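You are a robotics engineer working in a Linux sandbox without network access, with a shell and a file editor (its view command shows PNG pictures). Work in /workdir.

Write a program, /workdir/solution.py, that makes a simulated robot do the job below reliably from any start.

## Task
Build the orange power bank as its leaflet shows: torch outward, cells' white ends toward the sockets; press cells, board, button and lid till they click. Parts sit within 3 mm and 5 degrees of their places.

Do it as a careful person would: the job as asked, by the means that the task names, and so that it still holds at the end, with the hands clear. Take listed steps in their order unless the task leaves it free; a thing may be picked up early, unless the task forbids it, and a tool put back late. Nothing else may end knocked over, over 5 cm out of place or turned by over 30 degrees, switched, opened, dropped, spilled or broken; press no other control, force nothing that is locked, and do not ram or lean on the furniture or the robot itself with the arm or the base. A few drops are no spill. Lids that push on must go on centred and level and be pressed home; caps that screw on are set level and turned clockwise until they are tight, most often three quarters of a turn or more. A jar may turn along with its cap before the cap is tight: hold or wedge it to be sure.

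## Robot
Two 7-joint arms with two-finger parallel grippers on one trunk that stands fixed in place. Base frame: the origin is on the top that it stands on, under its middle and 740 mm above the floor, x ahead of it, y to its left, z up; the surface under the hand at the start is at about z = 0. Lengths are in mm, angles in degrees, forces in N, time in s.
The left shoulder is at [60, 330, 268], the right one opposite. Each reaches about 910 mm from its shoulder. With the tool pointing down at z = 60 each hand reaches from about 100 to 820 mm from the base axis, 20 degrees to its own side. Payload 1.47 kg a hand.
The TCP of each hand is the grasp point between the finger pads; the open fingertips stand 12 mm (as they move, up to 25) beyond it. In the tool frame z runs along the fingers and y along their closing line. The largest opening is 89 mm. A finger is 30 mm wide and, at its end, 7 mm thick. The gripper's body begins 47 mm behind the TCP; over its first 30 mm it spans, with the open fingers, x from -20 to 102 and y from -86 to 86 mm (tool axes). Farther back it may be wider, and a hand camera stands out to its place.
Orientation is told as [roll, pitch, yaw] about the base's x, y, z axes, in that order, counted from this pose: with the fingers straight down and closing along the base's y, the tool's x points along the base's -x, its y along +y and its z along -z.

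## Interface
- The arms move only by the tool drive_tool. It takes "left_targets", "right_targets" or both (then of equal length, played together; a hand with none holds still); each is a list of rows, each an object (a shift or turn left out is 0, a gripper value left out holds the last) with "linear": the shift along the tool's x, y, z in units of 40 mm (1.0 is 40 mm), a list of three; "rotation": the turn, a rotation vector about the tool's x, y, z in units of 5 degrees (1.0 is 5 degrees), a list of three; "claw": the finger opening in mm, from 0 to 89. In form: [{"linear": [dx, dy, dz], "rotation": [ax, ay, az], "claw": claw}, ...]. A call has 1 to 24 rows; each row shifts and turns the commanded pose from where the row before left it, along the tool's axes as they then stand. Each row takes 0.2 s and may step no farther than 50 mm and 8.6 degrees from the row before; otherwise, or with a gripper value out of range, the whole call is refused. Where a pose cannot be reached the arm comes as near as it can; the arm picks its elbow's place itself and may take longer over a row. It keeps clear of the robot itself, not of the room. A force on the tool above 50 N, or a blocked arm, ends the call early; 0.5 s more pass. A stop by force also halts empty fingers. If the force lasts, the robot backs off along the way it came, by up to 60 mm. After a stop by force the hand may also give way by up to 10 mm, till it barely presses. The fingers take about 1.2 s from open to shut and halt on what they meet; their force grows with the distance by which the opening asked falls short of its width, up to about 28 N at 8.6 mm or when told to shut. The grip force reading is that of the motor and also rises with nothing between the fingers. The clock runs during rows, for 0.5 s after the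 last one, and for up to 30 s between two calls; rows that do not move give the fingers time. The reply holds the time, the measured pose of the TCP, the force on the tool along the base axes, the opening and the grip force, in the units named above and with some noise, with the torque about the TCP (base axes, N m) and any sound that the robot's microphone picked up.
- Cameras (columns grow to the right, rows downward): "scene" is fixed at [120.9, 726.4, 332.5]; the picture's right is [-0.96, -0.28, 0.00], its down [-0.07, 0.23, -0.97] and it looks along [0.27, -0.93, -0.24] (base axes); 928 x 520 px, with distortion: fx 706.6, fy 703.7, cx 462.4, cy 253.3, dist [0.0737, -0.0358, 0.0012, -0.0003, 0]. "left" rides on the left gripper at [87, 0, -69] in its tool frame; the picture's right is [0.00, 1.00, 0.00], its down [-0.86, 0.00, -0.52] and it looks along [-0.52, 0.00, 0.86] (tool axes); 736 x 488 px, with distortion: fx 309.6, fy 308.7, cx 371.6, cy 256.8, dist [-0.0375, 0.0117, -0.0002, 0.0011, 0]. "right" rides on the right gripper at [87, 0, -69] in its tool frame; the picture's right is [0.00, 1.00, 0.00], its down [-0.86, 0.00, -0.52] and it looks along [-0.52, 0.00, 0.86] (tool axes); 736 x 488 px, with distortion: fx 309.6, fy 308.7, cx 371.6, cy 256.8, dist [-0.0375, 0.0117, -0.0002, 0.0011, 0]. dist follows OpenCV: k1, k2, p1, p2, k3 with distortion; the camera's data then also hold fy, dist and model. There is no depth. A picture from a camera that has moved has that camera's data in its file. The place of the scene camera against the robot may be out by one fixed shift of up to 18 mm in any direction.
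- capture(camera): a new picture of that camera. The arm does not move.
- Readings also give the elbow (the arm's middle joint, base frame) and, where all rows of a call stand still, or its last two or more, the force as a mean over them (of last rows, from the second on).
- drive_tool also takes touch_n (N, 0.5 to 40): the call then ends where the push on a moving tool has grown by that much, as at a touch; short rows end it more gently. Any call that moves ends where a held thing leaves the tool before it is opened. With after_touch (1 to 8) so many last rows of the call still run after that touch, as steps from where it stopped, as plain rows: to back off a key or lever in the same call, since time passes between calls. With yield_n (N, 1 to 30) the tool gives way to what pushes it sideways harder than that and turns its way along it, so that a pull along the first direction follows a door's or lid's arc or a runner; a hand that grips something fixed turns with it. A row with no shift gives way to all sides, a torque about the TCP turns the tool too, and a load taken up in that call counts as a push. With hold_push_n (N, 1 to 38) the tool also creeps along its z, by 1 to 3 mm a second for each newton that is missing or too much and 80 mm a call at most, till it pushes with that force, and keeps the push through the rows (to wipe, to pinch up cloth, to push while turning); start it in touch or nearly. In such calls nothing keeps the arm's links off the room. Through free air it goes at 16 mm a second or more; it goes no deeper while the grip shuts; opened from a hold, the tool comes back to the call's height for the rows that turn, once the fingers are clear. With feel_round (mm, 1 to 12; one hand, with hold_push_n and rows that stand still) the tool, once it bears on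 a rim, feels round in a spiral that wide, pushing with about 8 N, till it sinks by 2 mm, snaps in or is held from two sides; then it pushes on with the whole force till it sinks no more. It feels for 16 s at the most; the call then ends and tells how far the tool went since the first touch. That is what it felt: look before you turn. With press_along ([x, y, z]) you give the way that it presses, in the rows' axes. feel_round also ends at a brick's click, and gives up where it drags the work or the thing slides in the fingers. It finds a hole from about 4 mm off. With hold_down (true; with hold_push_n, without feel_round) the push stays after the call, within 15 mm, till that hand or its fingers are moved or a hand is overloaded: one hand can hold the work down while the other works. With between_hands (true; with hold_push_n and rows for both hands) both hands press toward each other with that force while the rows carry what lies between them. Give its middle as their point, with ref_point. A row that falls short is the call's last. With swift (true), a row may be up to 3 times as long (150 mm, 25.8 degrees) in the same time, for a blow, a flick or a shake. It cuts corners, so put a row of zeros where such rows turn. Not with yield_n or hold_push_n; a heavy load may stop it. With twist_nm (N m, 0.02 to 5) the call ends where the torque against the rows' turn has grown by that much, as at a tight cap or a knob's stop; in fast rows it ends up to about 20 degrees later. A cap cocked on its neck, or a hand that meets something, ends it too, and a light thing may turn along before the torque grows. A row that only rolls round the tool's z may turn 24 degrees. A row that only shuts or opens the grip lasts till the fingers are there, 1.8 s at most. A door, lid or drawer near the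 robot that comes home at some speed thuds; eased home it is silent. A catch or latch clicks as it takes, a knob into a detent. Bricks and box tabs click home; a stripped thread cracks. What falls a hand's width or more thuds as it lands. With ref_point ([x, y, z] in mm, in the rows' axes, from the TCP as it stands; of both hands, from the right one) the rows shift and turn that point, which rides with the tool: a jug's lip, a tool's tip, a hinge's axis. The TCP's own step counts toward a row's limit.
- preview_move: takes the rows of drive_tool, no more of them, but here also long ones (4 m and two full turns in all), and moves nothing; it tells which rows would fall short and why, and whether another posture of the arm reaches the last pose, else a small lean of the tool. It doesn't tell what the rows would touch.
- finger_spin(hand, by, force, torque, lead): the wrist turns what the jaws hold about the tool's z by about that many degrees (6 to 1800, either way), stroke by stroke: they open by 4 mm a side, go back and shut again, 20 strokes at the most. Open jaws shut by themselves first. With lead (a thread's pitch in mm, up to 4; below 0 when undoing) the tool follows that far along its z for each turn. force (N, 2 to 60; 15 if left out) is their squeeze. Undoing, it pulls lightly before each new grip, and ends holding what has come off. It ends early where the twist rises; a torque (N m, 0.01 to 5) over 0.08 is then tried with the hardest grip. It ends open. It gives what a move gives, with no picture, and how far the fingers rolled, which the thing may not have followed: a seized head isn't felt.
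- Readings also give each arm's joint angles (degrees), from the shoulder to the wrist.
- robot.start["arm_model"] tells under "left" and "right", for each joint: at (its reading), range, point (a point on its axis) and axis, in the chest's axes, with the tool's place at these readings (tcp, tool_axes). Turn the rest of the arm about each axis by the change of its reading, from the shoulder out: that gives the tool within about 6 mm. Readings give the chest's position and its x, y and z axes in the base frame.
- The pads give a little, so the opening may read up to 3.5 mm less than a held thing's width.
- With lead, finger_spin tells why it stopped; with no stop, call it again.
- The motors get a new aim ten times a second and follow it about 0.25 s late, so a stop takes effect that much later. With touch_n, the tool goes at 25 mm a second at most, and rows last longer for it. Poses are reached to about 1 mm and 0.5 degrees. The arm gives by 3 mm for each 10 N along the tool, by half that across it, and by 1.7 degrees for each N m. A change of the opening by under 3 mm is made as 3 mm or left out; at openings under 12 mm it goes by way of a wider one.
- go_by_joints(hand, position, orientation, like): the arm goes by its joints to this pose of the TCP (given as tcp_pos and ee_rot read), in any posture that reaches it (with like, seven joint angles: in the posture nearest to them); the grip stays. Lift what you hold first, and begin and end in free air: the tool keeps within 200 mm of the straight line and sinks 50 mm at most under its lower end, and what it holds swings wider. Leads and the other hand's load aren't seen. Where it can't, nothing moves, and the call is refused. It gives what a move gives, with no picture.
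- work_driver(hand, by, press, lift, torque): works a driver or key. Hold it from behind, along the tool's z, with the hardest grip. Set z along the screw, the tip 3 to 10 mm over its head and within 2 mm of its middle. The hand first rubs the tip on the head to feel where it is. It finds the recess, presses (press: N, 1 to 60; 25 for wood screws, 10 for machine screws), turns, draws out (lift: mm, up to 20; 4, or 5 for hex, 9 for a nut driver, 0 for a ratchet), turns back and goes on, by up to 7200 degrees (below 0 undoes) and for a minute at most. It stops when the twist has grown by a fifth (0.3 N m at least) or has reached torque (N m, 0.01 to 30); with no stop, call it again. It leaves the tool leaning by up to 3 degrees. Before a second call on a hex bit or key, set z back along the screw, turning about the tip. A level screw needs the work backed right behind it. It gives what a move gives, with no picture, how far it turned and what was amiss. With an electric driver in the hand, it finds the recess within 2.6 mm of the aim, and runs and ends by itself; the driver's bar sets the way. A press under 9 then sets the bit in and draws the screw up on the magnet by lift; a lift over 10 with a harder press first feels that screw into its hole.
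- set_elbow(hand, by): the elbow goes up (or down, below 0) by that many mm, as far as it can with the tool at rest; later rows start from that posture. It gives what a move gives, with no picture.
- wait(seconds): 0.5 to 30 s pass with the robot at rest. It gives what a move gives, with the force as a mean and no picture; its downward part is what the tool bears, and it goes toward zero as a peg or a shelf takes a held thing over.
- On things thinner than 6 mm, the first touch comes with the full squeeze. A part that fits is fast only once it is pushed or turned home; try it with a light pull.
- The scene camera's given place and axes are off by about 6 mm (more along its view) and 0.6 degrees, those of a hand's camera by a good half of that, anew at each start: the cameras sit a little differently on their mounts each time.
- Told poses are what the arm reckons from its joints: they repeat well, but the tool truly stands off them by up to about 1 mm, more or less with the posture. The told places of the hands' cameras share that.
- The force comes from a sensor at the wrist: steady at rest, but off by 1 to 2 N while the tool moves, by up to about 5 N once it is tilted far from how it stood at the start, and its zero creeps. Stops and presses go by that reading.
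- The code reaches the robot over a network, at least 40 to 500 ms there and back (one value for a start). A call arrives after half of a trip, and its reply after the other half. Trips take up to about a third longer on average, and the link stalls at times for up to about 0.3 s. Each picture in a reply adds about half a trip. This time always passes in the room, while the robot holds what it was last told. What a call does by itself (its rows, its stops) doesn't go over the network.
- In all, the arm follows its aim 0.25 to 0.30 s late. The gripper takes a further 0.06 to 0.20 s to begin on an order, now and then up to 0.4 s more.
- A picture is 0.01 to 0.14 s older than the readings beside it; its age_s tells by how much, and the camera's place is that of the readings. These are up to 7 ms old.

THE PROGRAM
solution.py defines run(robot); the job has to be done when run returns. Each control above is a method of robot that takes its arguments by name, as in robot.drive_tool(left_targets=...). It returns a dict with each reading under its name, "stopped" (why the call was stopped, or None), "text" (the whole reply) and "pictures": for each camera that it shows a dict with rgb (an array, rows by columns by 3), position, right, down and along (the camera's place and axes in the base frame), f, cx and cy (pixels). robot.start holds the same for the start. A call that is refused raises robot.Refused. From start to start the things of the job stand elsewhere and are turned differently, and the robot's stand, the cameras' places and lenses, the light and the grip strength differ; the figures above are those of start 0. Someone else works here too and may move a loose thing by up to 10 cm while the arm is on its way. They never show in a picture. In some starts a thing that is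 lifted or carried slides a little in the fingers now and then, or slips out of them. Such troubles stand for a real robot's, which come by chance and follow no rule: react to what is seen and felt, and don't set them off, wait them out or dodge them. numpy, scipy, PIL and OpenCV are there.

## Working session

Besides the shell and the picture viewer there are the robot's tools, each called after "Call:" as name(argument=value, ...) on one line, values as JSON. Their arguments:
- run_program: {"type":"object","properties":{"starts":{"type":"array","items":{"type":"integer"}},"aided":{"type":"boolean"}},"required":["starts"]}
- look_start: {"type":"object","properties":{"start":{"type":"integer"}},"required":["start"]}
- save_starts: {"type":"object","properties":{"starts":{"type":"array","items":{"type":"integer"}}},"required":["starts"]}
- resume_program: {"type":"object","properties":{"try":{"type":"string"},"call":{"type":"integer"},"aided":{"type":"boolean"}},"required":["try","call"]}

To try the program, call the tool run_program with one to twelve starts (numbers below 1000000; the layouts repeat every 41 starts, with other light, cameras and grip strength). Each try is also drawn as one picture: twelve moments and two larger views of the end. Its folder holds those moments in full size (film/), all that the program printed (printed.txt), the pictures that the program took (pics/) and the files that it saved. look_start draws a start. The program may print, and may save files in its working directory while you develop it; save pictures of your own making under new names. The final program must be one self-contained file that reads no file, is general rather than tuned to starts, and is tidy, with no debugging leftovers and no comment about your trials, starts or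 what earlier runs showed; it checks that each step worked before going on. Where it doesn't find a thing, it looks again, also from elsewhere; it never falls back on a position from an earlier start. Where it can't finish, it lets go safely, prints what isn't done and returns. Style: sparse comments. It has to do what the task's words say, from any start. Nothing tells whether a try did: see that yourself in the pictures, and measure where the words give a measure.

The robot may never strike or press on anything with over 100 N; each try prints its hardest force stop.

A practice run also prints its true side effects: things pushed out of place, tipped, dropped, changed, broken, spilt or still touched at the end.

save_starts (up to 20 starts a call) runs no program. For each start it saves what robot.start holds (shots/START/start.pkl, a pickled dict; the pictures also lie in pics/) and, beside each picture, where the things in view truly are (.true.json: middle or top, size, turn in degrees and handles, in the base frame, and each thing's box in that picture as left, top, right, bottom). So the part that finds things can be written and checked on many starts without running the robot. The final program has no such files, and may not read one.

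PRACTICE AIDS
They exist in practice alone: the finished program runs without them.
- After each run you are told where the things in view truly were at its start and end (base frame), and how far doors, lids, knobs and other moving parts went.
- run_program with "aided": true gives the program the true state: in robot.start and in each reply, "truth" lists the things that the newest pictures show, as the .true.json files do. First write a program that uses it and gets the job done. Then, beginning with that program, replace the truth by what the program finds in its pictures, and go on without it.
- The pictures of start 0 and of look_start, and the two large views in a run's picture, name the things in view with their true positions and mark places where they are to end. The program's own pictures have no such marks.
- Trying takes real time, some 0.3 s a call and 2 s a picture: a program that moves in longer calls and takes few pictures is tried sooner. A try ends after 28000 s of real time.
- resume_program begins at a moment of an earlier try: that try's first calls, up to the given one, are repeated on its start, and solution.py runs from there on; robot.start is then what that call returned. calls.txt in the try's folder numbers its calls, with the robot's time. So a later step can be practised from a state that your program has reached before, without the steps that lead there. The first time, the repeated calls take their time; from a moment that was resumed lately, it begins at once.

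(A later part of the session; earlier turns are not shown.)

```bash
cd /workdir; ls; wc -l src/* dev/*.py; cat mk.sh; cat src/f_job.py
```

```text
__pycache__
dev
mk.sh
pics
runs
shots
solution.py
src
start0
   366 src/a_kin.py
   123 src/b_arms.py
   265 src/c_see.py
   218 src/d_parts.py
   267 src/e_find.py
   655 src/f_job.py
    40 dev/base.py
    13 dev/body0.py
    86 dev/bundle.py
    22 dev/cam0.py
    34 dev/dbg.py
   111 dev/dev.py
    14 dev/drift.py
    13 dev/e1.py
    23 dev/e10.py
     6 dev/e11.py
    21 dev/e12.py
    36 dev/e2.py
    22 dev/e3.py
    37 dev/e4.py
    19 dev/e5.py
    20 dev/e6.py
    23 dev/e7.py
    22 dev/e8.py
    37 dev/e9.py
     6 dev/ed.py
     9 dev/embed.py
    12 dev/f1.py
    35 dev/f2.py
    16 dev/f3.py
    14 dev/f4.py
    22 dev/f5.py
    14 dev/f6.py
    29 dev/f7.py
    27 dev/f8.py
     7 dev/g1.py
    10 dev/g2.py
     9 dev/h1.py
    31 dev/h2.py
    12 dev/h3.py
    13 dev/h4.py
    11 dev/h5.py
    21 dev/hd.py
    47 dev/kin0.py
    51 dev/lib.py
    11 dev/lift.py
     2 dev/mc.py
    11 dev/off.py
    16 dev/p1.py
    13 dev/p2.py
    13 dev/p3.py
    33 dev/p4.py
    12 dev/p5.py
    20 dev/p6.py
    18 dev/q1.py
    20 dev/reach.py
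    20 dev/ref.py
    21 dev/ref2.py
    15 dev/ref3.py
    13 dev/s.py
    12 dev/sv.py
    15 dev/sv1.py
     9 dev/truth.py
    20 dev/v.py
    14 dev/x1.py
     8 dev/x2.py
     5 dev/x3.py
    14 dev/x4.py
    16 dev/x5.py
    31 dev/x6.py
    30 dev/xp.py
  3301 total
cat src/a_kin.py src/b_arms.py src/c_see.py src/d_parts.py src/e_find.py src/f_job.py dev/dev.py $2 > solution.py
printf 'def run(robot):\n    %s\n' "$1" >> solution.py
python3 -m py_compile solution.py


# ---------------------------------------------------------------- the job

HOVER = 42.0
SURVEYS = [(340, [(290, 320), (290, 120), (320, 520)]), (270, [(200, 480), (370, 400), (200, 250), (370, 170)])]
SQUEEZE = {"pad": 4.5}
SIDE_VIEWS = [(-55, 42), (-25, 45), (10, 45), (-55, 0), (35, 0)]
LID_VIEWS = [(-10, 80), (-45, 76), (25, 76), (-10, 68), (-70, 68), (50, 68)]
Reach = collections.namedtuple("Reach", "cost pose posture opening lift")
NO_REACH = Reach(np.inf, None, None, None, None)
Plan = collections.namedtuple("Plan", "cost hand thing grasp pick put")


def finger_room(tool, opening, things, heights=(0, 5, 10, 16)):
    """The least gap that the fingers keep to the table and to these things as they come down to a pose."""
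    fingers = finger_shape(round(opening))
    points = apply(tool @ FINGER_SEAT, np.vstack([fingers.points[::2], fingers.hull[-32:]]))
    gap = points[:, 2].min()
    balls = BALLS[BALLS[:, 0] == 7]
    points = np.vstack([points + h * UP for h in heights] + [apply(tool, balls[:, 1:4])])
    radii = np.r_[np.zeros(len(points) - len(balls)), balls[:, 4] + 2]
    for thing in things:
        if norm(thing.pose[:2, 3] - tool[:2, 3]) < 240:
            gap = min(gap, (thing.shape.distance(apply(inv(thing.pose), points)) - radii).min())
    return gap


def least_lift(kind, tool, opening, things):
    """How far over its place a part has to be let go so that the fingers can open."""
    lifts = np.arange(0, 13.5 if kind == "cell" else 2.5, 0.5)
    return next((h for h in lifts if finger_room(raised(tool, h), opening, things, (0, 3)) > 0.3), np.inf)


def level(pose):
    return flat(*pose[:3, 3], yaw_of(pose))


class Builder(Arms):
    def __init__(self, robot):
        start = robot.start
        shots = [Shot(start["pictures"][h], start[h + "_tcp_pos"], start[h + "_width"], NOMINAL_MOUNT) for h in HANDS]
        super().__init__(robot, Room(np.array(mat_corner(shots)) - [6, 0]))
        self.mount = {}
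        self.hand = "left"
        self.shell = None
        self.todo = list(STEPS)
        self.loose, self.fitted, self.rests = [], [], {}
        self.lost, self.misread, self.barred = {}, [], []
        self.stale, self.clicks_before = True, 0

    def built(self):
        return [Thing(thing.kind, self.shell.pose @ thing.pose) for thing in self.fitted]

    def around(self, but=None):
        things = self.loose + list(self.rests.values()) + FIXTURES + [self.shell]
        return [thing for thing in things + (self.built() if but is not self.shell else []) if thing is not but]

    def held(self, shot):
        return [Thing(self.load.thing.kind, shot.tool @ self.load.offset)] if self.load else []

    # ------------------------------------------------------------ looking

    def look(self, hand):
        self.read(self.robot.wait(seconds=0.5))
        picture = self.robot.capture(camera=hand)["pictures"][hand]
        shot = Shot(picture, self.pose(hand)[:3, 3], self.width(hand), self.mount.get(hand, NOMINAL_MOUNT))
        shot.blinds = [(finger_shape(round(shot.opening)), shot.tool @ FINGER_SEAT, 1.0)]
        return shot

    def calibrate(self, hand):
        """Finds how the camera sits on the hand from where it sees the fingers."""
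        views = []
        for opening in (89, 50, 15):
            self.claw(hand, opening)
            shot = self.look(hand)
            shot.camera, shot.blinds = NOMINAL_MOUNT, []
            views.append((shot, finger_shape(shot.opening)))
        seat, _ = fit(views, FINGER_SEAT, [4, 3, 4, 0.4, 0.4, 0.4])
        seat, share = fit(views, seat, [1, 1, 1, 0.3, 0.3, 0.3], False)
        self.note("calibrated", hand, share, untwist(inv(FINGER_SEAT) @ seat))
        if share < 0.6:
            raise Trouble("the %s camera does not see its fingers" % hand)
        self.mount[hand] = FINGER_SEAT @ inv(seat) @ NOMINAL_MOUNT

    def view_from(self, x, y, height, hands=HANDS):
        """Pictures (one, or none if it is out of reach) from over this point of the table."""
        options = []
        for hand in [self.load.hand] if self.load else hands:
            for yaw, lean in itertools.product((0, 180, 90, -90), (28, 16)):
                tool = down(0, 0, 0, yaw) @ frame(rot=turn_about(1, lean))
                camera = tool @ NOMINAL_MOUNT
                tool[:3, 3] = np.array([x, y, 0]) + camera[:3, 2] * height / camera[2, 2] - camera[:3, 3]
                cost, chain = choose_posture(self.room, hand, [tool], PARKED[other(hand)], self.bulk(hand), self.joints(hand), 4.0)
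                if chain:
                    options.append((cost + 30 * (hand != self.hand) + 30 * (yaw % 180 != 0) - lean, hand, chain[0]))
        for _, hand, posture in sorted(options, key=lambda option: option[0])[:3]:
            try:
                self.go(hand, posture)
            except Barred:
                continue
            if not self.load:
                self.claw(hand, 0)
            shot = self.look(hand)
            return [shot.among(FIXTURES + self.held(shot), 2.0)]
        return []

    def wanted(self):
        """The parts still to be fitted that are not in a hand."""
        return collections.Counter(kind for kind, _ in self.todo) - collections.Counter([self.load.thing.part] if self.load else [])

    def lacking(self):
        return self.wanted() - collections.Counter(thing.part for thing in self.loose)

    def survey(self):
        """Looks the table over for the shell and for the parts that are still to be fitted."""
        self.rise(self.hand)
        shots = []
        for part, side in itertools.product(set(self.lost) & set(self.wanted()), SIDES):
            shots += self.view_from(self.lost[part][0, 3], self.lost[part][1, 3] + 60 * side, 220)
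        for height, spots in SURVEYS:
            for x, y in spots:
                shots += self.view_from(x, self.room.mat_right + y, height)
            for _ in range(2):
                gap = Chart(shots, self.room).gap()
                shots += [] if gap is None else self.view_from(min(gap[0], self.room.front - 110), gap[1], height)
            if self.shell is None:
                self.room = Room(np.array(mat_corner(shots)) - [5, 0])
            seen = self.take_stock(Chart(shots, self.room), thorough=height == SURVEYS[-1][0])
            self.note("stock", len(shots), int(seen), dict(self.lacking()))
            if seen and not self.lacking():
                break
        if self.shell is None:
            raise Trouble("the shell is not to be seen")
        self.stale = False

    def take_stock(self, chart, thorough):
        """Brings the things' poses up to date and tells whether the shell was seen."""
        wanted = self.wanted() - collections.Counter({part: 2 for part in self.lost if part in ON_RESTS})
        shells, self.loose = find_as_laid_out(chart, self.fitted, wanted, self.rests)
        self.shell = shells[0] if shells else self.shell
        if self.shell is None:
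            return False
        for thing in self.loose:
            thing.stray = thing.part in self.lost
        for thing, placed in zip(list(self.fitted), self.built()):
            if thing.kind == "pad" and shells:
                pose, share = chart.measure("pad", placed.pose)
                self.note("padcheck", "pad", placed.pose, pose, share)
                if share < 0.45 or norm((pose - placed.pose)[:2, 3]) > 2.5:
                    self.fitted.remove(thing)
                    self.todo.insert(0, ("pad", thing.pose))
                    self.lost["pad"] = placed.pose
        for part in list(self.lacking().elements()):
            slots = [rest.pose @ RACK[part] for rest in self.rests.values() if rest.kind == "plate rest" and part in RACK]
            slots += [self.shell.pose @ seat for kind, seat in self.todo if kind == part and part in RACK]
            if thorough or part in self.lost:
                self.loose += chart.hunt(part, self.lost.get(part, self.shell.pose), self.around(), self.misread, slots)
        return bool(shells)

    def side_looks(self, hand, shifts, count):
        """Pictures from beside the place where the hand hovers, one from each side at most."""
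        home, shots, sides = self.aim[hand], [], set()
        ahead = unit(np.cross(home[:3, 1], -UP))
        for (along, across), side in itertools.product(shifts, SIDES):
            goal = frame(along * ahead + side * across * np.cross(-UP, ahead)) @ home
            if len(shots) < count and side not in sides and self.open_line(hand, goal):
                self.line(hand, goal, 25)
                shots.append(self.look(hand))
                self.line(hand, home, 25)
                sides.add(side)
        return shots

    def sight(self, hand, thing):
        """Measures a loose part from the hovering hand."""
        shots = self.side_looks(hand, SIDE_VIEWS, 1 + (thing.part in SLOTS or thing.stray)) + [self.look(hand)]
        shots = [shot.among(self.around(thing) + (self.built() if thing is self.shell else [])) for shot in shots]
        sigma = thing.play(3, 2 if thing.kind == "cell" or thing.stray else 1.5, 3)
        views = [(shot, thing.shape) for shot in shots]
        pose, share = fit(views, thing.pose, sigma)
        self.note("sight", thing.kind, thing.pose, pose, share)
        rivals = []
        if thing.kind == "torch plate":
            self.note("lens", "", lens_glow(shots, pose), lens_glow(shots, pose @ HALF_TURN))
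            rivals = [(pose @ HALF_TURN, lens_glow(shots, pose @ HALF_TURN) - lens_glow(shots, pose) - 0.08)]
        elif thing.kind in ("cell", "board", "lid") or (thing.kind in FALLEN and thing.part in SLOTS):
            pattern = Pattern([Thing(thing.kind, np.eye(4))])
            merit = share + pattern.match(shots, pose) + 0.1 * (thing.kind not in FALLEN)
            fits = [fit(views, pose @ turn, sigma) for turn in [HALF_TURN] + MISTAKES.get(thing.kind, [])]
            rivals = [(turned, rival + pattern.match(shots, turned) - merit) for turned, rival in fits if rival > 0.5]
            self.note("way", thing.kind, merit, [round(lead, 2) for _, lead in rivals])
        for turned, lead in rivals:
            if lead > 0:
                thing.pose = turned if thing.stray else level(turned)
                raise Barred("the %s lies the other way round" % thing.part)
        if share < 0.5:
            raise Missing("the %s is not where it was" % thing.part)
        thing.pose = pose

    def sight_shell(self, shots, doubt, cover=()):
        """Measures the shell; once it is full, together with the parts that stand out of it."""
        built = self.built()
        views = [(shot.among(built + self.held(shot) + list(cover), 1.0), self.shell.shape) for shot in shots]
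        for thing, placed in zip(self.fitted, built):
            if len(built) > 10 and (thing.kind in SLOTS or thing.kind == "button"):
                others = [t for t in built if t is not placed] + [self.shell]
                shape = Shape([solid.moved(thing.pose) for solid in thing.shape.solids], 3.0)
                views += [(shot.among(others + self.held(shot), 0.4), shape) for shot in shots]
        pose, share = fit(views, self.shell.pose, [doubt, doubt, 0.8, 0.1, 0.1, doubt / 2])
        self.note("shell", "", self.shell.pose, pose, share)
        if share < 0.6:
            raise Missing("the shell is not where it was")
        self.shell.pose = level(pose)

    def sight_load(self, shot):
        """Measures how the part sits between the fingers."""
        load = self.load
        guess = shot.tool @ load.offset
        closing = np.abs(load.offset[1, :3])
        for doubt in (1.5, 4):
            pose, share = fit([(shot, load.thing.shape)], guess, doubt * np.r_[1.02 - closing, 0.03 + 1.4 * closing])
            self.note("load", load.thing.kind, guess, pose, share)
            if share > 0.65:
                if norm(apply(pose, load.thing.shape.corners) - apply(guess, load.thing.shape.corners)).max() > MANNERS[load.thing.kind].slide:
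                    load.offset = inv(shot.tool) @ pose
                    self.note("slid", load.thing.kind)
                return
        if share < 0.35 and load.thing.kind not in SLOTS:
            raise Stuck("the %s sits badly in the fingers" % load.thing.kind)

    # ------------------------------------------------------------ planning

    def is_barred(self, hand, tool):
        return any(h == hand and norm(untwist(inv(T) @ tool)) < 6 for h, T in self.barred)

    def posture(self, hand, tool, opening, near):
        if self.is_barred(hand, tool):
            return np.inf, None
        cost, chain = choose_posture(self.room, hand, [raised(tool, HOVER), tool], PARKED[other(hand)], finger_balls(opening), near, 4.0)
        return cost, chain and chain[0]

    def reach_part(self, hand, thing, grasp):
        best, things = NO_REACH, self.around(thing)
        for twin, price in twins_of(thing.kind):
            pose = thing.pose @ twin
            tool = pose @ grasp.pose
            gap, opening = max((min(finger_room(tool, w, things), 3) + w / 100, w)
                               for w in (max(grasp.width + slack, 14) for slack in ((7,) if grasp.probe else (12, 6))))
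            gap = min(gap, finger_room(tool, grasp.width, things, (0,)) + 1) if thing.stray else gap
            if price < best.cost and gap > 1.2 - 0.3 * grasp.probe:
                cost, posture = self.posture(hand, tool, opening, self.joints(hand))
< truncated lines 337-462 >
...g.pose
        offset[1, 3], offset[:3, :3] = inv(grasp.pose)[1, 3], grasp.pose[:3, :3].T
        for _ in range(3):
            if not self.drive(hand, [{"claw": max(grasp.width - SQUEEZE.get(thing.kind, 9), 0)}, {}, {}]):
                break
        self.note("shut", thing.kind, goal, self.pose(hand), (self.width(hand), self.state[hand + "_grasp_force"], self.force(hand)))
        if abs(self.width(hand) - grasp.width + (2 if thing.kind == "pad" else 0.7)) > min(2, 0.5 * grasp.width):
            self.claw(hand, opening)
            self.line(hand, raised(goal, HOVER))
            raise Missing("the fingers did not close on the %s" % thing.part)
        return offset

    def release(self, opening):
        hand, self.load = self.load.hand, None
        for _ in range(2):
            if not self.drive(hand, [{"claw": float(opening)}, {}, {}]):
                break
        self.line(hand, raised(self.aim[hand], 14), 4)
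        self.line(hand, raised(self.aim[hand], HOVER - 14))

    def line_up(self, hand, goal, leeway):
        """Comes down to a pose, and again if the joints' friction leaves the tool beside it. Tells whether it came freely."""
        aim = goal
        for tries_left in range(3, -1, -1):
            if self.line(hand, aim, 3, rest=1, touch_n=4):
                return False
            if (np.abs(self.stray(hand, goal)) < leeway).all() or not tries_left:
                return True
            aim = frame(0.7 * (goal - self.pose(hand))[:3, 3] * [1, 1, 0]) @ aim
            self.line(hand, raised(aim, 4), 4)

    def lower(self, goal, entry, stop):
        """Lowers the load till it touches, or to a height over the goal; a plate feels for its slot. Returns the height."""
        hand = self.load.hand
        if self.line_up(hand, raised(goal, entry), 0.45):
            self.line(hand, raised(self.aim[hand], stop - entry), 1.2, touch_n=4)
        if self.load.thing.kind in SLOTS and self.pose(hand)[2, 3] > goal[2, 3] + 3.5:
            self.note("feel", self.load.thing.kind, goal, self.pose(hand), 0)
            self.drive(hand, [{}, {}], hold_push_n=6, feel_round=4, press_along=(-UP @ goal[:3, :3]).tolist())
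            self.aim[hand] = self.pose(hand)
        self.note("down", self.load.thing.kind, goal, self.pose(hand), stop)
        return self.pose(hand)[2, 3] - goal[2, 3]

    def set_down(self, put):
        load = self.load
        goal = put.pose @ inv(load.offset)
        self.hover(load.hand, put.posture, goal)
        self.line(load.hand, raised(goal, 22))
        self.lower(goal, 14, put.lift or -4)
        if load.thing.kind == "shell":
            self.shell.pose = put.pose
        else:
            self.loose.append(load.thing.put_at(put.pose))
        self.release(max(load.grasp.width + 8, 14))

    def put_back(self):
        """Sets the load down where it came from, or else on a free spot."""
        load = self.load
        self.rise(load.hand)
        for poses in itertools.islice(itertools.chain([[load.thing.pose]] * (not load.thing.stray), self.free_spots(load.thing)), 20):
            places = [(pose, 0) for pose in poses]
            put = self.reach_place(load.hand, places, load.thing, inv(load.offset), load.grasp.width, self.joints(load.hand))
            if put.posture is not None:
                with contextlib.suppress(Barred):
                    return self.set_down(put)
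        raise Trouble("the %s cannot be set down" % load.thing.kind)

    def relay(self, things, stand=False):
        """Brings one of these parts to a spot where it is easier to take, standing it up if asked. Tells whether it could."""
        first = things[0]
        for poses in itertools.islice(self.free_spots(first), 0, 60, 3):
            poses = [pose @ first.standing() for pose in poses] if stand else poses
            plan = self.plan(things, [(pose, 0) for pose in poses if self.is_easy(first.put_at(pose))], direct=stand)
            self.note("plan", "relay" + " up" * stand, plan)
            if plan.hand:
                self.take(plan)
                self.set_down(plan.put)
                return True
        return False

    def shift_shell(self):
        """Moves the shell, as little as will do, to where all its seats can be reached."""
        moves = itertools.product(range(-140, 141, 20), range(-140, 141, 20), range(-90, 91, 15))
        moves = sorted(moves, key=lambda move: np.hypot(*move[:2]) + 1.5 * abs(move[2]))[1:]
        for gap, (dx, dy, turn) in itertools.product((28, 13), moves):
            pose = frame((dx, dy, 0)) @ self.shell.pose @ flat(0, 0, 0, turn)
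            if self.is_free(self.shell, pose, gap) and self.is_handy(pose, 45):
                plan = self.plan([self.shell], [(pose, 0)])
                self.note("plan", "shell %d %d %d" % (dx, dy, turn), plan)
                if plan.hand:
                    self.take(plan)
                    self.set_down(plan.put)
                    return True
        return False

    def fetch(self, kind, seat):
        for _ in range(5):
            things = [thing for thing in self.loose if thing.part == kind]
            in_the_way = [thing for thing in things if beneath(self.shell, apply(thing.pose, thing.shape.points[::5]), 0).any()]
            things = in_the_way or things
            if not things:
                raise Missing("no %s is to be seen" % kind)
            first = things[0]
            if first.kind in FALLEN:
                moved = (not first.stray and self.relay(things, stand=True)) or self.relay(things)
            elif kind == "lid" and in_the_way and first.stray and self.relay(things):
                raise Missing("the lid has lain on the pads")
            else:
                plan = self.plan(things, self.seats(kind, seat))
                self.note("plan", kind, plan)
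                if plan.hand:
                    return self.take(plan)
                racked = kind in SLOTS and first.pose[2, 3] > 2.5
                moved = self.shift_shell() if racked or not self.is_handy(self.shell.pose) else self.relay(things)
            if not moved:
                break
        raise Missing("the %s cannot be brought to its place" % kind)

    def insert(self, kind, seat):
        load, manner = self.load, MANNERS[kind]
        if load.thing.kind != kind or not load.grasp.direct:
            raise Stuck("the %s was on its way to the table" % load.thing.part)
        hand = load.hand
        put = self.reach_place(hand, self.seats(kind, seat), load.thing, inv(load.offset), load.grasp.width, self.joints(hand))
        if put.posture is None:
            raise Stuck("the %s cannot be put in as it is held" % kind)
        seat = inv(self.shell.pose) @ put.pose
        self.hover(hand, put.posture, raised(put.pose @ inv(load.offset), put.lift))
        for i, nudge in enumerate(manner.nudges):
            if i % 3 == 0 or kind == "lid":
                self.line(hand, raised(self.shell.pose @ seat @ inv(load.offset), HOVER), 8)
                shots = self.side_looks(hand, LID_VIEWS, 2) if kind == "lid" else []
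                shot = self.look(hand)
                self.sight_load(shot)
                self.sight_shell(shots + [shot], 2.5)
            if kind != "lid":
                self.line(hand, raised(self.shell.pose @ seat @ inv(load.offset), 24 if kind == "cell" else 17), 8)
                self.sight_shell([self.look(hand)], 2.5 if i else 1)
            goal = self.shell.pose @ seat @ flat(*nudge) @ inv(load.offset)
            lift = min(least_lift(kind, goal, put.opening, self.around()), put.lift + 4) if kind == "cell" else put.lift
            entry = max(lift, manner.entry) + 2.5
            height = self.lower(goal, entry, lift or -1.5 * (kind != "pad"))
            if height < max(manner.proud, lift + 1.2) or (kind == "cell" and i > 4 and height < entry):
                return self.release(put.opening)
            self.line(hand, raised(self.aim[hand], max(entry - height, 0) + 3), 4)
        raise Stuck("the %s does not go into its place" % kind)

    def check(self, kind, seat):
        """Looks whether the part sits in its place."""
        hand = self.hand
        self.claw(hand, 30 if kind in SLOTS else 60)
        shot = self.look(hand)
        if kind != "lid":
            self.sight_shell([shot], 2.5, [Thing(kind, self.shell.pose @ seat)])
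        views = [(shot.among([self.shell] + self.built()), SHAPES[kind])]
        place, turns = self.shell.pose @ seat, {"cell": (0.02, 1, 1.5), "button": (0.02, 0.02, 0.02)}.get(kind, (1, 1, 1.5))
        pose, share = fit(views, place, np.r_[2, 2, 0.7, turns])
        self.note("check", kind, place, pose, share)
        self.note("paint", kind, Pattern([Thing(kind, np.eye(4))]).match([views[0][0]], pose))
        if share < 0.45:
            self.lost[kind] = place
            raise Missing("the %s is not in its place" % kind)
        if norm((pose - place)[:2, 3]) > MANNERS[kind].leeway or abs(wrap(yaw_of(pose) - yaw_of(place))) > 3.5:
            self.loose.append(Thing(kind, level(pose), kind not in SLOTS))
            raise Barred("the %s lies askew" % kind)

    def unhook(self, seat, tool):
        """Wipes the fingertips in over both ends of a cell's bay, so that an end that lies on a rib drops in."""
        for side in SIDES:
            start, end = (frame(self.shell.pose[:3, :3] @ (side * x, 0, 4)) @ tool for x in (53, 39))
            self.line(self.hand, raised(tool, 16))
            if self.open_line(self.hand, start):
                self.line(self.hand, raised(start, 12))
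                if not self.line(self.hand, start, 2, touch_n=3):
                    self.line(self.hand, end, 1.5, touch_n=6)
                self.line(self.hand, raised(self.aim[self.hand], 12), 4)
        self.line(self.hand, raised(tool, HOVER))
        self.check("cell", seat)

    def poise(self, spot):
        """Brings a shut hand over a spot and returns the tool's pose for pressing there."""
        grasps = [Grasp(0, 0, yaw, 0, lean) for lean in (0, -12, 12, -24, 24) for yaw in (0, 180)]
        for tool in (spot @ grasp.pose for grasp in grasps):
            if norm(untwist(inv(self.aim[self.hand]) @ tool)[3:]) < 30 and self.open_line(self.hand, tool):
                self.claw(self.hand, 0)
                return tool
        options = [(*self.posture(hand, spot @ grasp.pose, 0, self.joints(hand)), hand, grasp) for hand in HANDS for grasp in grasps]
        for _, posture, hand, grasp in sorted((o for o in options if o[1] is not None), key=lambda o: o[0] + o[3].price):
            with contextlib.suppress(Barred):
                self.make_ready(hand, 0)
                self.hover(hand, posture, spot @ grasp.pose)
                before = self.shell.pose
                self.sight_shell([self.look(hand)], 2.5)
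                return self.shell.pose @ inv(before) @ spot @ grasp.pose
        raise Trouble("no hand reaches the spot to be pressed")

    def press(self, kind, seat):
        """Presses a part with the shut fingers till it clicks."""
        clicks = self.clicks_before
        for spot in PRESS_SPOTS.get(kind, ()):
            if self.clicks > clicks:
                return
            goal = self.poise(self.shell.pose @ seat @ frame(spot))
            hand = self.hand
            self.line(hand, raised(goal, 20))
            if not self.line(hand, raised(goal, 10), 4, touch_n=3):
                self.line(hand, raised(goal, -3), 1.2, touch_n=3)
            self.note("touch", kind, goal, self.pose(hand), self.force(hand))
            if kind == "cell" and spot[0] == 0 and self.pose(hand)[2, 3] > goal[2, 3] + 2.5:
                self.unhook(seat, goal)
                continue
            for _ in range(16):
                force = self.force(hand)
                if self.clicks > clicks or force[2] > 45 or self.pose(hand)[2, 3] < goal[2, 3] - 4.5:
                    break
                aside = ((goal - self.pose(hand))[:3, 3] + 0.15 * force) * [1, 1, 0]
                self.line(hand, frame(0.5 * aside - min(2.5, (49 - force[2]) / 3.5) * UP) @ self.aim[hand], 1.3, rest=1)
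            self.note("pressed", kind, goal, self.pose(hand), (self.force(hand), self.clicks - clicks))
            self.line(hand, raised(goal, 6), 4)
            self.line(hand, raised(goal, HOVER))
        if kind in PRESS_SPOTS and self.clicks == clicks:
            self.loose.append(Thing(kind, self.shell.pose @ seat, True))
            raise Barred("the %s does not click" % kind)

    def fallen_home(self):
        """Whether a part that is due lies in a seat already; that step is then brought forward."""
        for (i, (kind, seat)), thing in itertools.product(enumerate(self.todo), self.loose):
            off = inv(self.shell.pose @ seat) @ thing.pose
            askew = abs(wrap(yaw_of(off), {"pad": 180, "button": 1}.get(kind, 360)))
            if (kind == thing.kind == self.todo[0][0] and norm(off[:2, 3]) < MANNERS[kind].leeway
                    and off[2, 3] < MANNERS[kind].proud and askew < 4):
                self.todo.insert(0, self.todo.pop(i))
                self.loose.remove(thing)
                return True
        return False

    def advance(self, trouble):
        """Fits the next part, after making up for the last trouble."""
        if isinstance(trouble, Stuck):
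            self.put_back()
        at_home = False
        if self.stale:
            self.survey()
            at_home = not self.load and self.fallen_home()
        if not (self.fitted or self.load or at_home or self.is_handy(self.shell.pose)):
            self.shift_shell()
        if not (self.load or at_home) and self.todo[0][0] == "cell" and self.wanted()["cell"] % 2 == 0:
            self.order_lanes()
        kind, seat = self.todo[0]
        if at_home:
            tool = self.poise(self.shell.pose @ seat @ frame((0, 0, 10)))
            self.line(self.hand, raised(tool, HOVER))
        else:
            if not self.load:
                self.fetch(kind, seat)
            self.clicks_before = self.clicks
            self.insert(kind, seat)
        self.check(kind, seat)
        self.press(kind, seat)
        self.fitted.append(Thing(*self.todo.pop(0)))
        self.clicks_before = self.clicks

    def build(self):
        trouble, setbacks = None, collections.Counter()
        while self.todo:
            try:
                self.advance(trouble)
                trouble = None
            except (Barred, Missing, Slipped, Stuck) as error:
                trouble = error
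                self.note("again", trouble)
                self.stale |= not isinstance(error, Barred)
                setbacks[len(self.todo)] += 1 if isinstance(error, Barred) else 2
                if setbacks[len(self.todo)] > 20:
                    raise
                if isinstance(error, Slipped):
                    self.lost[error.part] = error.pose
                    self.read(self.robot.wait(seconds=1.5))
        self.travel(self.hand, PARKED[self.hand])
```

```bash
cd /workdir; cat src/d_parts.py src/b_arms.py
```

```text
# ---------------------------------------------------------------- parts (x runs from the torch to the sockets)

RIM, FLOOR, PEDESTAL = 11.35, 2.25, 9.1
SLOTS = {"torch plate": -90.45, "contact plate": -16.82, "socket plate": 90.45}
BAYS = (-53.05, 19.45)
LANE = 11.12
CELL_RADIUS, BUTTON_X, BOARD_X = 9.25, 63.07, 71.57
LEAN = 15  # of the hand, to lay a cell in beside its neighbour
STEEP = 57  # of the hand, to take a lying part so that it can be stood up
SIDES = (-1, 1)


def tip_of(opening):
    """How far the fingertips stand beyond the TCP."""
    return np.sqrt(55 ** 2 - (opening / 2 - 9) ** 2) - 30.04


FINGER_SEAT = twist(np.array([0.42, 0.05, -0.55, 0.06, -0.57, 0.02]))


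@functools.lru_cache(40)
def finger_shape(opening):
    tip, half = tip_of(opening), opening / 2 + 0.15
    solids, links = [], []
    for s in SIDES:
        solids += [slab((tip - 38.3, tip - 0.3), (-15.1, 15.1), 4.1, (s * half, s * (half + 1.75)), 1, "black", 3),
                   slab((tip - 40, tip), (-16, 16), 3.1, (s * (half + 1.75), s * (half + 6.75)), 1, "black", 3),
                   box((-7.6, 7.6), (s * (half + 6.75), s * (half + 13.85)), (tip - 10.65, tip - 60), "black")]
        links += [box((-20, 18.5), (s * (half + 3), s * (half + 30)), (tip - 38, tip - 80)),
                  box((-20, 18.5), (s * (half - 1), s * (half + 45)), (tip - 46, tip - 80))]
    return Shape(solids, 1.5, links)


def shell_shape():
    inner = (-20.75, 20.75)
    solids = [box((-94, 94), inner, (0, FLOOR)), box((55.05, 86.1), (-15, 15), (0, PEDESTAL))]
    for s in SIDES:
        solids += [box((-94, 94), (s * 20.75, s * 23.2), (0, RIM)), box((s * 92.2, s * 94), inner, (0, 5.2))]
        solids += [box((t * 92.2, t * 94), (s * 18.1, s * 20.75), (0, RIM)) for t in SIDES]
        y, z = s * 11.35, (1, FLOOR + 0.12)
        for plus, minus in ((-31, -77.15), (41.5, -4.65)):
            solids += [box((plus - 6.55, plus + 6.55), (y - 1.3, y + 1.3), z, "ink"),
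                       box((plus - 1.3, plus + 1.3), (y - 6.55, y + 6.55), z, "ink"),
                       box((minus - 4.27, minus + 4.27), (y - 1.3, y + 1.3), z, "ink")]
    ribs = (((-88.7, -86.1), RIM), ((-20, -18.5), 10), ((-15.13, -13.6), 10), ((52.5, 55.05), RIM), ((86.1, 88.7), PEDESTAL))
    solids += [box(x, inner, (0, top)) for x, top in ribs]
    solids += [box(x, (-1.5, 1.5), (0, RIM)) for x in ((-86.1, -20), (-13.6, 52.5))]
    tabs = [box(x, (s * 6, s * 16), (4, 16)) for x in ((-86.4, -85.6), (52.2, 53.2)) for s in SIDES]
    return Shape(solids, 2.5, tabs)


def lid_shape():
    solids = [box((-94, 94), (-23.2, 23.2), (12.6, 15)), drum(6.88, (14, 15.1), 2, "ink", (BUTTON_X, 0))]
    for s in SIDES:
        solids += [box((-94, 94), (s * 20.75, s * 23.2), (0, 12.6)), box((s * 92.2, s * 94), (-18.1, 18.1), (9, 12.6))]
        solids += [box((t * 92.2, t * 94), (s * 18.1, s * 20.75), (0, 12.6)) for t in SIDES]
    return Shape(solids, 2.0)


def plate_shape(paint):
    return Shape([Solid([(-20.27, 0), (20.27, 0), (20.27, 19.1), (18.37, 21), (-18.37, 21), (-20.27, 19.1)], -1.24, 1.24, 0, paint)], 1.0)


SHAPES = {
    "shell": shell_shape(), "lid": lid_shape(),
    "torch plate": plate_shape("white"), "contact plate": plate_shape("blue"), "socket plate": plate_shape("black"),
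    "cell": Shape([drum(CELL_RADIUS, (-32, 21.2), 0, "green"), drum(CELL_RADIUS + 0.1, (21.2, 32), 0, "white")], 1.5),
    "board": Shape([box((-15.5, 13.6), (-19.5, 19.5), (0, 1.55), "red"), box((-12.05, -4.95), (-3.5, 3.5), (1, 3.6), "ink"),
                    box((-12.9, -6.2), (9.15, 15.8), (1, 5.5), "ink")]
                   + [box((0.1, 15), (s * 2.46, s * 15.5), (1.5, 8.2), "ink") for s in SIDES], 1.0),
    "button": Shape([drum(6.1, (0, 13.5), 2, "yellow")], 1.5),
    "pad": Shape([box((-32, 32), (-19.5, 19.5), (0, 3), "grey")], 1.5),
    "cell rest": Shape([box((-30, 30), (-75, 75), (0, 4), "white")], 3.0),
    "plate rest": Shape([box((-52, 52), (-26, 26), (0, 4), "grey")]
                        + [box((x - 4, x + 4), (-23, 23), (0, 10), "grey") for x in (-38, 0, 38)], 3.0),
    "board rest": Shape([box((-24, 24), (-28, 28), (0, 3), "white"), box((-12, 12), (-15, 15), (0, 12.5), "white")], 3.0),
    "pad rest": Shape([box((-35, 35), (-52, 52), (0, 3), "white")]
                      + [box((-29, 29), (y - 14, y + 14), (0, 12.5), "white") for y in (-31, 31)], 3.0),
    "arm base": Shape([drum(65, (0, 14), 2, "white"), drum(54, (0, 300), 2, "white")], 50.0),
    "mast": Shape([drum(54, (0, 70), 2, "grey")], 50.0),
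}

# A part that has fallen over is a kind of its own, with z up and the part's top toward x.
HALF_TURN = flat(0, 0, 0, 180)
PLATE_LAID = frame((-10.5, 0, 1.24), turn_about(1, 90))
Fallen = collections.namedtuple("Fallen", "part laid marks")
FALLEN = {
    "lying torch plate": Fallen("torch plate", PLATE_LAID, [drum(6.3, (2, 2.6), 2, "ink", (3, 0)), drum(4.6, (2, 2.9), 2, "yellow", (3, 0))]),
    "prone torch plate": Fallen("torch plate", PLATE_LAID @ HALF_TURN, []),
    "lying contact plate": Fallen("contact plate", PLATE_LAID, [box((-2.3, 7.6), (s * 6.1, s * 16.1), (2, 2.6), "ink") for s in SIDES]),
    "lying socket plate": Fallen("socket plate", PLATE_LAID, [box((-2, 4.2), (s * 2.2, s * 15.7), (2, 2.6), "ink") for s in SIDES]),
    "lying button": Fallen("button", frame((-6.75, 0, 6.1), turn_about(1, 90)), []),
}
SHAPES.update((kind, Shape([solid.moved(f.laid) for solid in SHAPES[f.part].solids] + f.marks, 1.0)) for kind, f in FALLEN.items())


# ---------------------------------------------------------------- grasps

class Grasp:
    """The tool's pose in a part's frame. Those that are not direct serve only to bring a part to a better spot.

    With a probe, the fingers go up to that much deeper, till they touch what the part lies on."""

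    def __init__(self, width, tips, yaw, shift=0.0, lean=0.0, direct=True, price=0.0, probe=0.0, aside=0.0):
        corner = 12.5 * abs(np.sin(np.radians(lean)))
        self.tips = frame((shift, 0, tips + corner)) @ down(0, 0, 0, yaw) @ frame((aside, 0, 0), turn_about(1, lean))
        self.pose = self.tips @ frame((0, 0, -tip_of(width)))
        self.width, self.direct, self.probe = width, direct, probe
        self.price = price + abs(lean) + 0.04 * lean ** 2


def grasps_of(kind):
    ways, leans = (0, 180), (0, -12, 12, -24, 24)
    if kind in SLOTS:
        return [Grasp(2.5, 11 - abs(lean) / 20, yaw, 0, lean) for yaw in (-90, 90) for lean in leans]
    if kind == "lying button":
        return [Grasp(12.2, 2.8, 0, -4, STEEP)] + [Grasp(width, 2.5, yaw, 0, lean, False) for lean in leans
                                                   for width, yaw in ((12.2, 0), (13.5, 90))]
    if kind in FALLEN:
        return ([Grasp(40.5, 3.5, 0, -1.5, STEEP, probe=4.5)]
                + [Grasp(width, 2.8, yaw + way, 0, lean, False, abs(aside), 4.5, aside + 12.5 * np.sign(lean))
                   for width, yaw, reach in ((40.5, 0, 6), (21, 90, 14)) for way in ways
                   for lean in (0, -15, 15, -30, 30, 45) for aside in (0, -reach, reach)])
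    if kind == "cell":
        return ([Grasp(18.5, -2.2, yaw, shift, 0, price=abs(shift)) for yaw in ways for shift in (0, -13, 13)]
                + [Grasp(18.5, -6, yaw, shift, lean, False, abs(shift)) for yaw in ways for shift in (0, -24, 24)
                   for lean in (0, -18, 18, -32, 32)]
                + [Grasp(64, -5, yaw, 0, lean, False, 10) for yaw in (-90, 90) for lean in (0, -25, 25)])
    if kind == "board":
        return ([Grasp(31, 3, yaw, -0.7, lean, lean == 0) for yaw in ways for lean in (0, -10, 10)]
                + [Grasp(31, 5, yaw, shift, 0, False, 20) for yaw in ways for shift in (-0.7, 11, 18)])
    if kind == "button":
        return ([Grasp(12.2, 5.5, yaw, 7.5) for yaw in ways]
                + [Grasp(12.2, 2.5, 0, 0, lean, False) for lean in (0, -18, 18, -32, 32, 45)])
    if kind == "pad":
        return ([Grasp(39, -3 - abs(lean) / 20, 0, 0, lean) for lean in leans]
                + [Grasp(39, 2.8, 0, shift, 0, True, 60 + abs(shift), 5) for shift in (0, -14, 14)]
                + [Grasp(64, 2.8, 90, 0, 0, False, 80, 5)])
    return ([Grasp(46.4, 3, yaw, shift, lean, price=abs(shift)) for yaw in ways for shift in (0, -30, 30) for lean in leans]
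            + [Grasp(46.4, 6, yaw, shift, 0, False, abs(shift)) for yaw in ways for shift in (0, -50, 50) if kind == "lid"])


def twins_of(kind):
    """Turns that leave a part looking the same, each with a price."""
    if kind == "cell":
        return [(frame(rot=turn_about(0, a)), 2 * abs(a)) for a in (0, -8, 8, -LEAN, LEAN)]
    turns = {"button": range(0, 360, 30), "lying button": (0, 180), "pad": (0, 180)}.get(kind, (0,))
    return [(flat(0, 0, 0, a), 0) for a in turns]


class Thing:
    """A stray thing may lean on others."""

    def __init__(self, kind, pose, stray=False):
        self.kind, self.pose, self.stray, self.shape = kind, pose, stray, SHAPES[kind]
        self.part = FALLEN[kind].part if kind in FALLEN else kind

    def play(self, shift, height, turn):
        """How far off the pose may be, along and about its own axes."""
        half = np.ptp(self.shape.corners, axis=0) / 2
        lean = np.minimum(3 * height, 100 * height / half[[1, 0]]) if self.stray else (0, self.kind == "cell")
        spin = {"button": (0, 0, 0), "lying button": (0, 1, 1), "cell": (0, 1, 1)}.get(self.kind, (1, 1, 1))
        return np.r_[shift, shift, height, np.maximum(np.r_[lean, turn] * spin, 0.02)]

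    def standing(self):
        """The turn that stands a fallen part up; a button drops onto its end from a little short of that."""
        return frame(rot=turn_about(1, -78 if self.part == "button" else -90)) @ frame((-FALLEN[self.kind].laid[0, 3], 0, 0))

    def put_at(self, pose):
        """The thing as it is after it has been let go in this pose."""
        if self.kind in FALLEN and tilt_of(pose) > 45:
            pose = pose @ FALLEN[self.kind].laid
            return Thing(self.part, flat(*pose[:2, 3], 0, np.degrees(np.arctan2(-pose[0, 1], pose[1, 1]))))
        return Thing(self.kind, pose)


FIXTURES = [Thing("mast", flat(0, 0))] + [Thing("arm base", flat(*SHOULDER[hand][:2])) for hand in HANDS]


class Load:
    """A part in a hand; the offset is its pose in the tool's frame."""

    def __init__(self, hand, thing, grasp, offset, width):
        self.hand, self.thing, self.grasp, self.offset, self.width = hand, thing, grasp, offset, width

    def balls(self):
        corners = self.thing.shape.corners
        low, high = corners.min(0), corners.max(0)
        spots = [(x, y, low[2] + 4) for x in np.linspace(low[0] + 4, high[0] - 4, 4) for y in (low[1] + 4, high[1] - 4)]
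        return [(*p, 5) for p in apply(self.offset, spots)]

    def gone(self, width, grip):
        return width < self.width - min(4, 0.5 * self.width) or (width < self.width - 0.7 and grip < 1)


STEPS = ([(kind, flat(x, 0, FLOOR)) for kind, x in SLOTS.items()]
         + [("cell", flat(x, s * LANE, FLOOR + CELL_RADIUS + 0.2)) for x in BAYS for s in SIDES]
         + [("board", flat(BOARD_X, 0, PEDESTAL)), ("button", flat(BUTTON_X, 0, PEDESTAL + 3.6))]
         + [("pad", flat(x, 0, FLOOR + 2 * CELL_RADIUS + 0.2)) for x in BAYS] + [("lid", flat(0, 0, RIM))])
MISTAKES = {"shell": [HALF_TURN], "cell": [flat(-10.8, 0, 0, 180)]}  # poses that look much alike from afar
RESTING = {"cell": CELL_RADIUS}
RACK = {"torch plate": flat(-38, 0, 4), "contact plate": flat(0, 0, 4), "socket plate": flat(38, 0, 4)}
ON_RESTS = (*RACK, "board", "pad")
PRESS_SPOTS = {"cell": [(x, 0, CELL_RADIUS) for x in (0, 0, 1, 12, -12)], "board": [(x, 0, 8.2) for x in (0, -8, 4)],
               "button": [(0, 0, 13.5)] * 2, "lid": [(x, 0, 15) for x in (0, -45, 35)]}

# entry: height over its seat at which a part meets the shell. proud: how far it may stand up when let go.
# slide: the least shift in the fingers that the camera can tell. leeway: how far off it may lie before it is pressed.
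Manner = collections.namedtuple("Manner", "entry proud slide leeway nudges")
ROUND_ABOUT = [(0, 0), (0, 0), (1.2, 0), (-1.2, 0), (0, 1.2), (0, -1.2), (2.4, 0), (-2.4, 0)]
ALONG_SLOT = [(0, 0), (0, 3), (0, -3), (0, 0), (0, 6), (0, -6)]
ALONG_BAY = [(0, 0), (1.3, 0), (-1.3, 0), (2.8, 0), (-2.8, 0), (0, 0)]
MANNERS = {kind: Manner(RIM - FLOOR + 2, 5, 3, 3, ALONG_SLOT) for kind in SLOTS}
MANNERS.update(cell=Manner(RIM - FLOOR, 5.5, 2, 4, ALONG_BAY), board=Manner(3.5, 3.3, 2.2, 2.2, ROUND_ABOUT),
               button=Manner(2, 3.5, 2.5, 2.3, ROUND_ABOUT), pad=Manner(1, 4, np.inf, 2, ROUND_ABOUT),
               lid=Manner(14.5, 2.6, 0.8, 2.5, ROUND_ABOUT))


# ---------------------------------------------------------------- moving

def other(hand):
    return HANDS[hand == "left"]


class Arms:
    """Moves one hand at a time and keeps the newest readings."""

    def __init__(self, robot, room):
        self.robot, self.room = robot, room
        self.state = robot.start
        self.rng = np.random.default_rng(0)
        self.aim = {hand: self.pose(hand) for hand in HANDS}
        self.load = None
        self.clicks = 0

    def pose(self, hand):
        rot = Rotation.from_euler("xyz", self.state[hand + "_ee_rot"], degrees=True).as_matrix()
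        return frame(self.state[hand + "_tcp_pos"], rot @ TOOL_DOWN)

    def joints(self, hand):
        return np.array(self.state[hand + "_joint angles"], float)

    def width(self, hand):
        return self.state[hand + "_width"]

    def force(self, hand):
        return np.array(self.state[hand + "_ft_force"], float)

    def bulk(self, hand):
        return finger_balls(self.width(hand)) + (self.load.balls() if self.load and self.load.hand == hand else [])

    def read(self, reply):
        self.state = reply
        self.clicks += sum(line.count("snap") + line.count("click") for line in reply["text"].splitlines() if "heard" in line)
        if self.load and self.load.gone(self.width(self.load.hand), reply[self.load.hand + "_grasp_force"]):
            load, self.load = self.load, None
            self.aim[load.hand] = self.pose(load.hand)
            raise Slipped(load.thing.part, self.aim[load.hand] @ load.offset)

    def drive(self, hand, rows, **options):
        """Plays rows; returns why they were stopped, if they were."""
        for i in range(0, len(rows), 24):
            self.read(self.robot.drive_tool(**{hand + "_targets": rows[i:i + 24]}, **options))
            if self.state["stopped"]:
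                self.aim[hand] = self.pose(hand)
                break
            for row in rows[i:i + 24]:
                self.aim[hand] = self.aim[hand] @ twist(np.r_[40 * np.array(row.get("linear", (0, 0, 0))),
                                                              5 * np.array(row.get("rotation", (0, 0, 0)))])
        return self.state["stopped"]

    def rows(self, start, goal, stride):
        shift = goal[:3, 3] - start[:3, 3]
        turn = untwist(inv(start) @ goal)[3:]
        count = max(1, int(np.ceil(max(norm(shift) / stride, norm(turn) / 6))))
        axes = [start[:3, :3] @ twist(np.r_[0, 0, 0, turn * i / count])[:3, :3] for i in range(count)]
        return [{"linear": (shift @ R / count / 40).tolist(), "rotation": (turn / count / 5).tolist()} for R in axes]

    def line(self, hand, goal, stride=15.0, rest=0, **options):
        start = self.aim[hand]
        stopped = self.drive(hand, self.rows(start, goal, stride) + [{}] * rest, **options)
        if stopped and "row's line" in self.state["text"]:
            way = unit(goal[:3, 3] - start[:3, 3])
            self.aim[hand] = frame(way * (way @ (self.pose(hand) - start)[:3, 3])) @ start
        return stopped

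    def open_line(self, hand, goal):
        """Whether the arm can go straight to this pose, clear of the room and of the robot."""
        start, Q = self.pose(hand), self.joints(hand)
        step = untwist(inv(start) @ goal)
        for part in (0.34, 0.67, 1.0):
            Q, ok = follow(hand, Q, start @ twist(part * step))
            if not ok[0] or self.room.clearance(hand, Q, self.joints(other(hand)), self.bulk(hand))[0] < 1:
                return False
        return "short" not in self.robot.preview_move(**{hand + "_targets": self.rows(self.aim[hand], goal, 15.0)[:24]})["text"]

    def stray(self, hand, goal):
        """How far the tool stands beside a goal, along the tool's x and y."""
        return (((self.pose(hand) - goal)[:3, 3] * [1, 1, 0]) @ goal[:3, :3])[:2]

    def rise(self, hand):
        """Lifts a low hand straight up into free air."""
        lack = 45 - lowest(hand, self.joints(hand), self.bulk(hand))[0]
        if lack > 12:
            self.line(hand, raised(self.aim[hand], lack), 6)

    def claw(self, hand, opening):
        if abs(self.width(hand) - opening) > 1.5:
            self.drive(hand, [{"claw": float(opening)}, {}, {}])

    def travel(self, hand, goal):
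        """Goes to a set of joint angles through free air."""
        barred = []
        for _ in range(6):
            here = self.joints(hand)
            if np.abs(here - goal).max() < 1.5:
                return
            way = find_way(self.room, hand, here, goal, self.joints(other(hand)), self.bulk(hand), self.rng, barred)
            if way is None:
                break
            for a, b in zip(way, way[1:]):
                if not all(self.by_joints(hand, q) for q in in_stretches(hand, a, b)):
                    barred.append((a, b))
                    break
            else:
                return
        raise Barred("no clear way for the %s arm" % hand)

    def by_joints(self, hand, q, splits=3):
        T = tool_at(hand, q)
        angles = Rotation.from_matrix(T[:3, :3] @ TOOL_DOWN).as_euler("xyz", degrees=True)
        try:
            self.read(self.robot.go_by_joints(hand=hand, position=T[:3, 3].tolist(), orientation=angles.tolist(), like=q.tolist()))
        except self.robot.Refused:
            return splits > 0 and all(self.by_joints(hand, p, splits - 1) for p in ((self.joints(hand) + q) / 2, q))
        self.aim[hand] = self.pose(hand) if self.state["stopped"] else T
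        return not self.state["stopped"] and np.abs(self.joints(hand) - q).max() < 15
```

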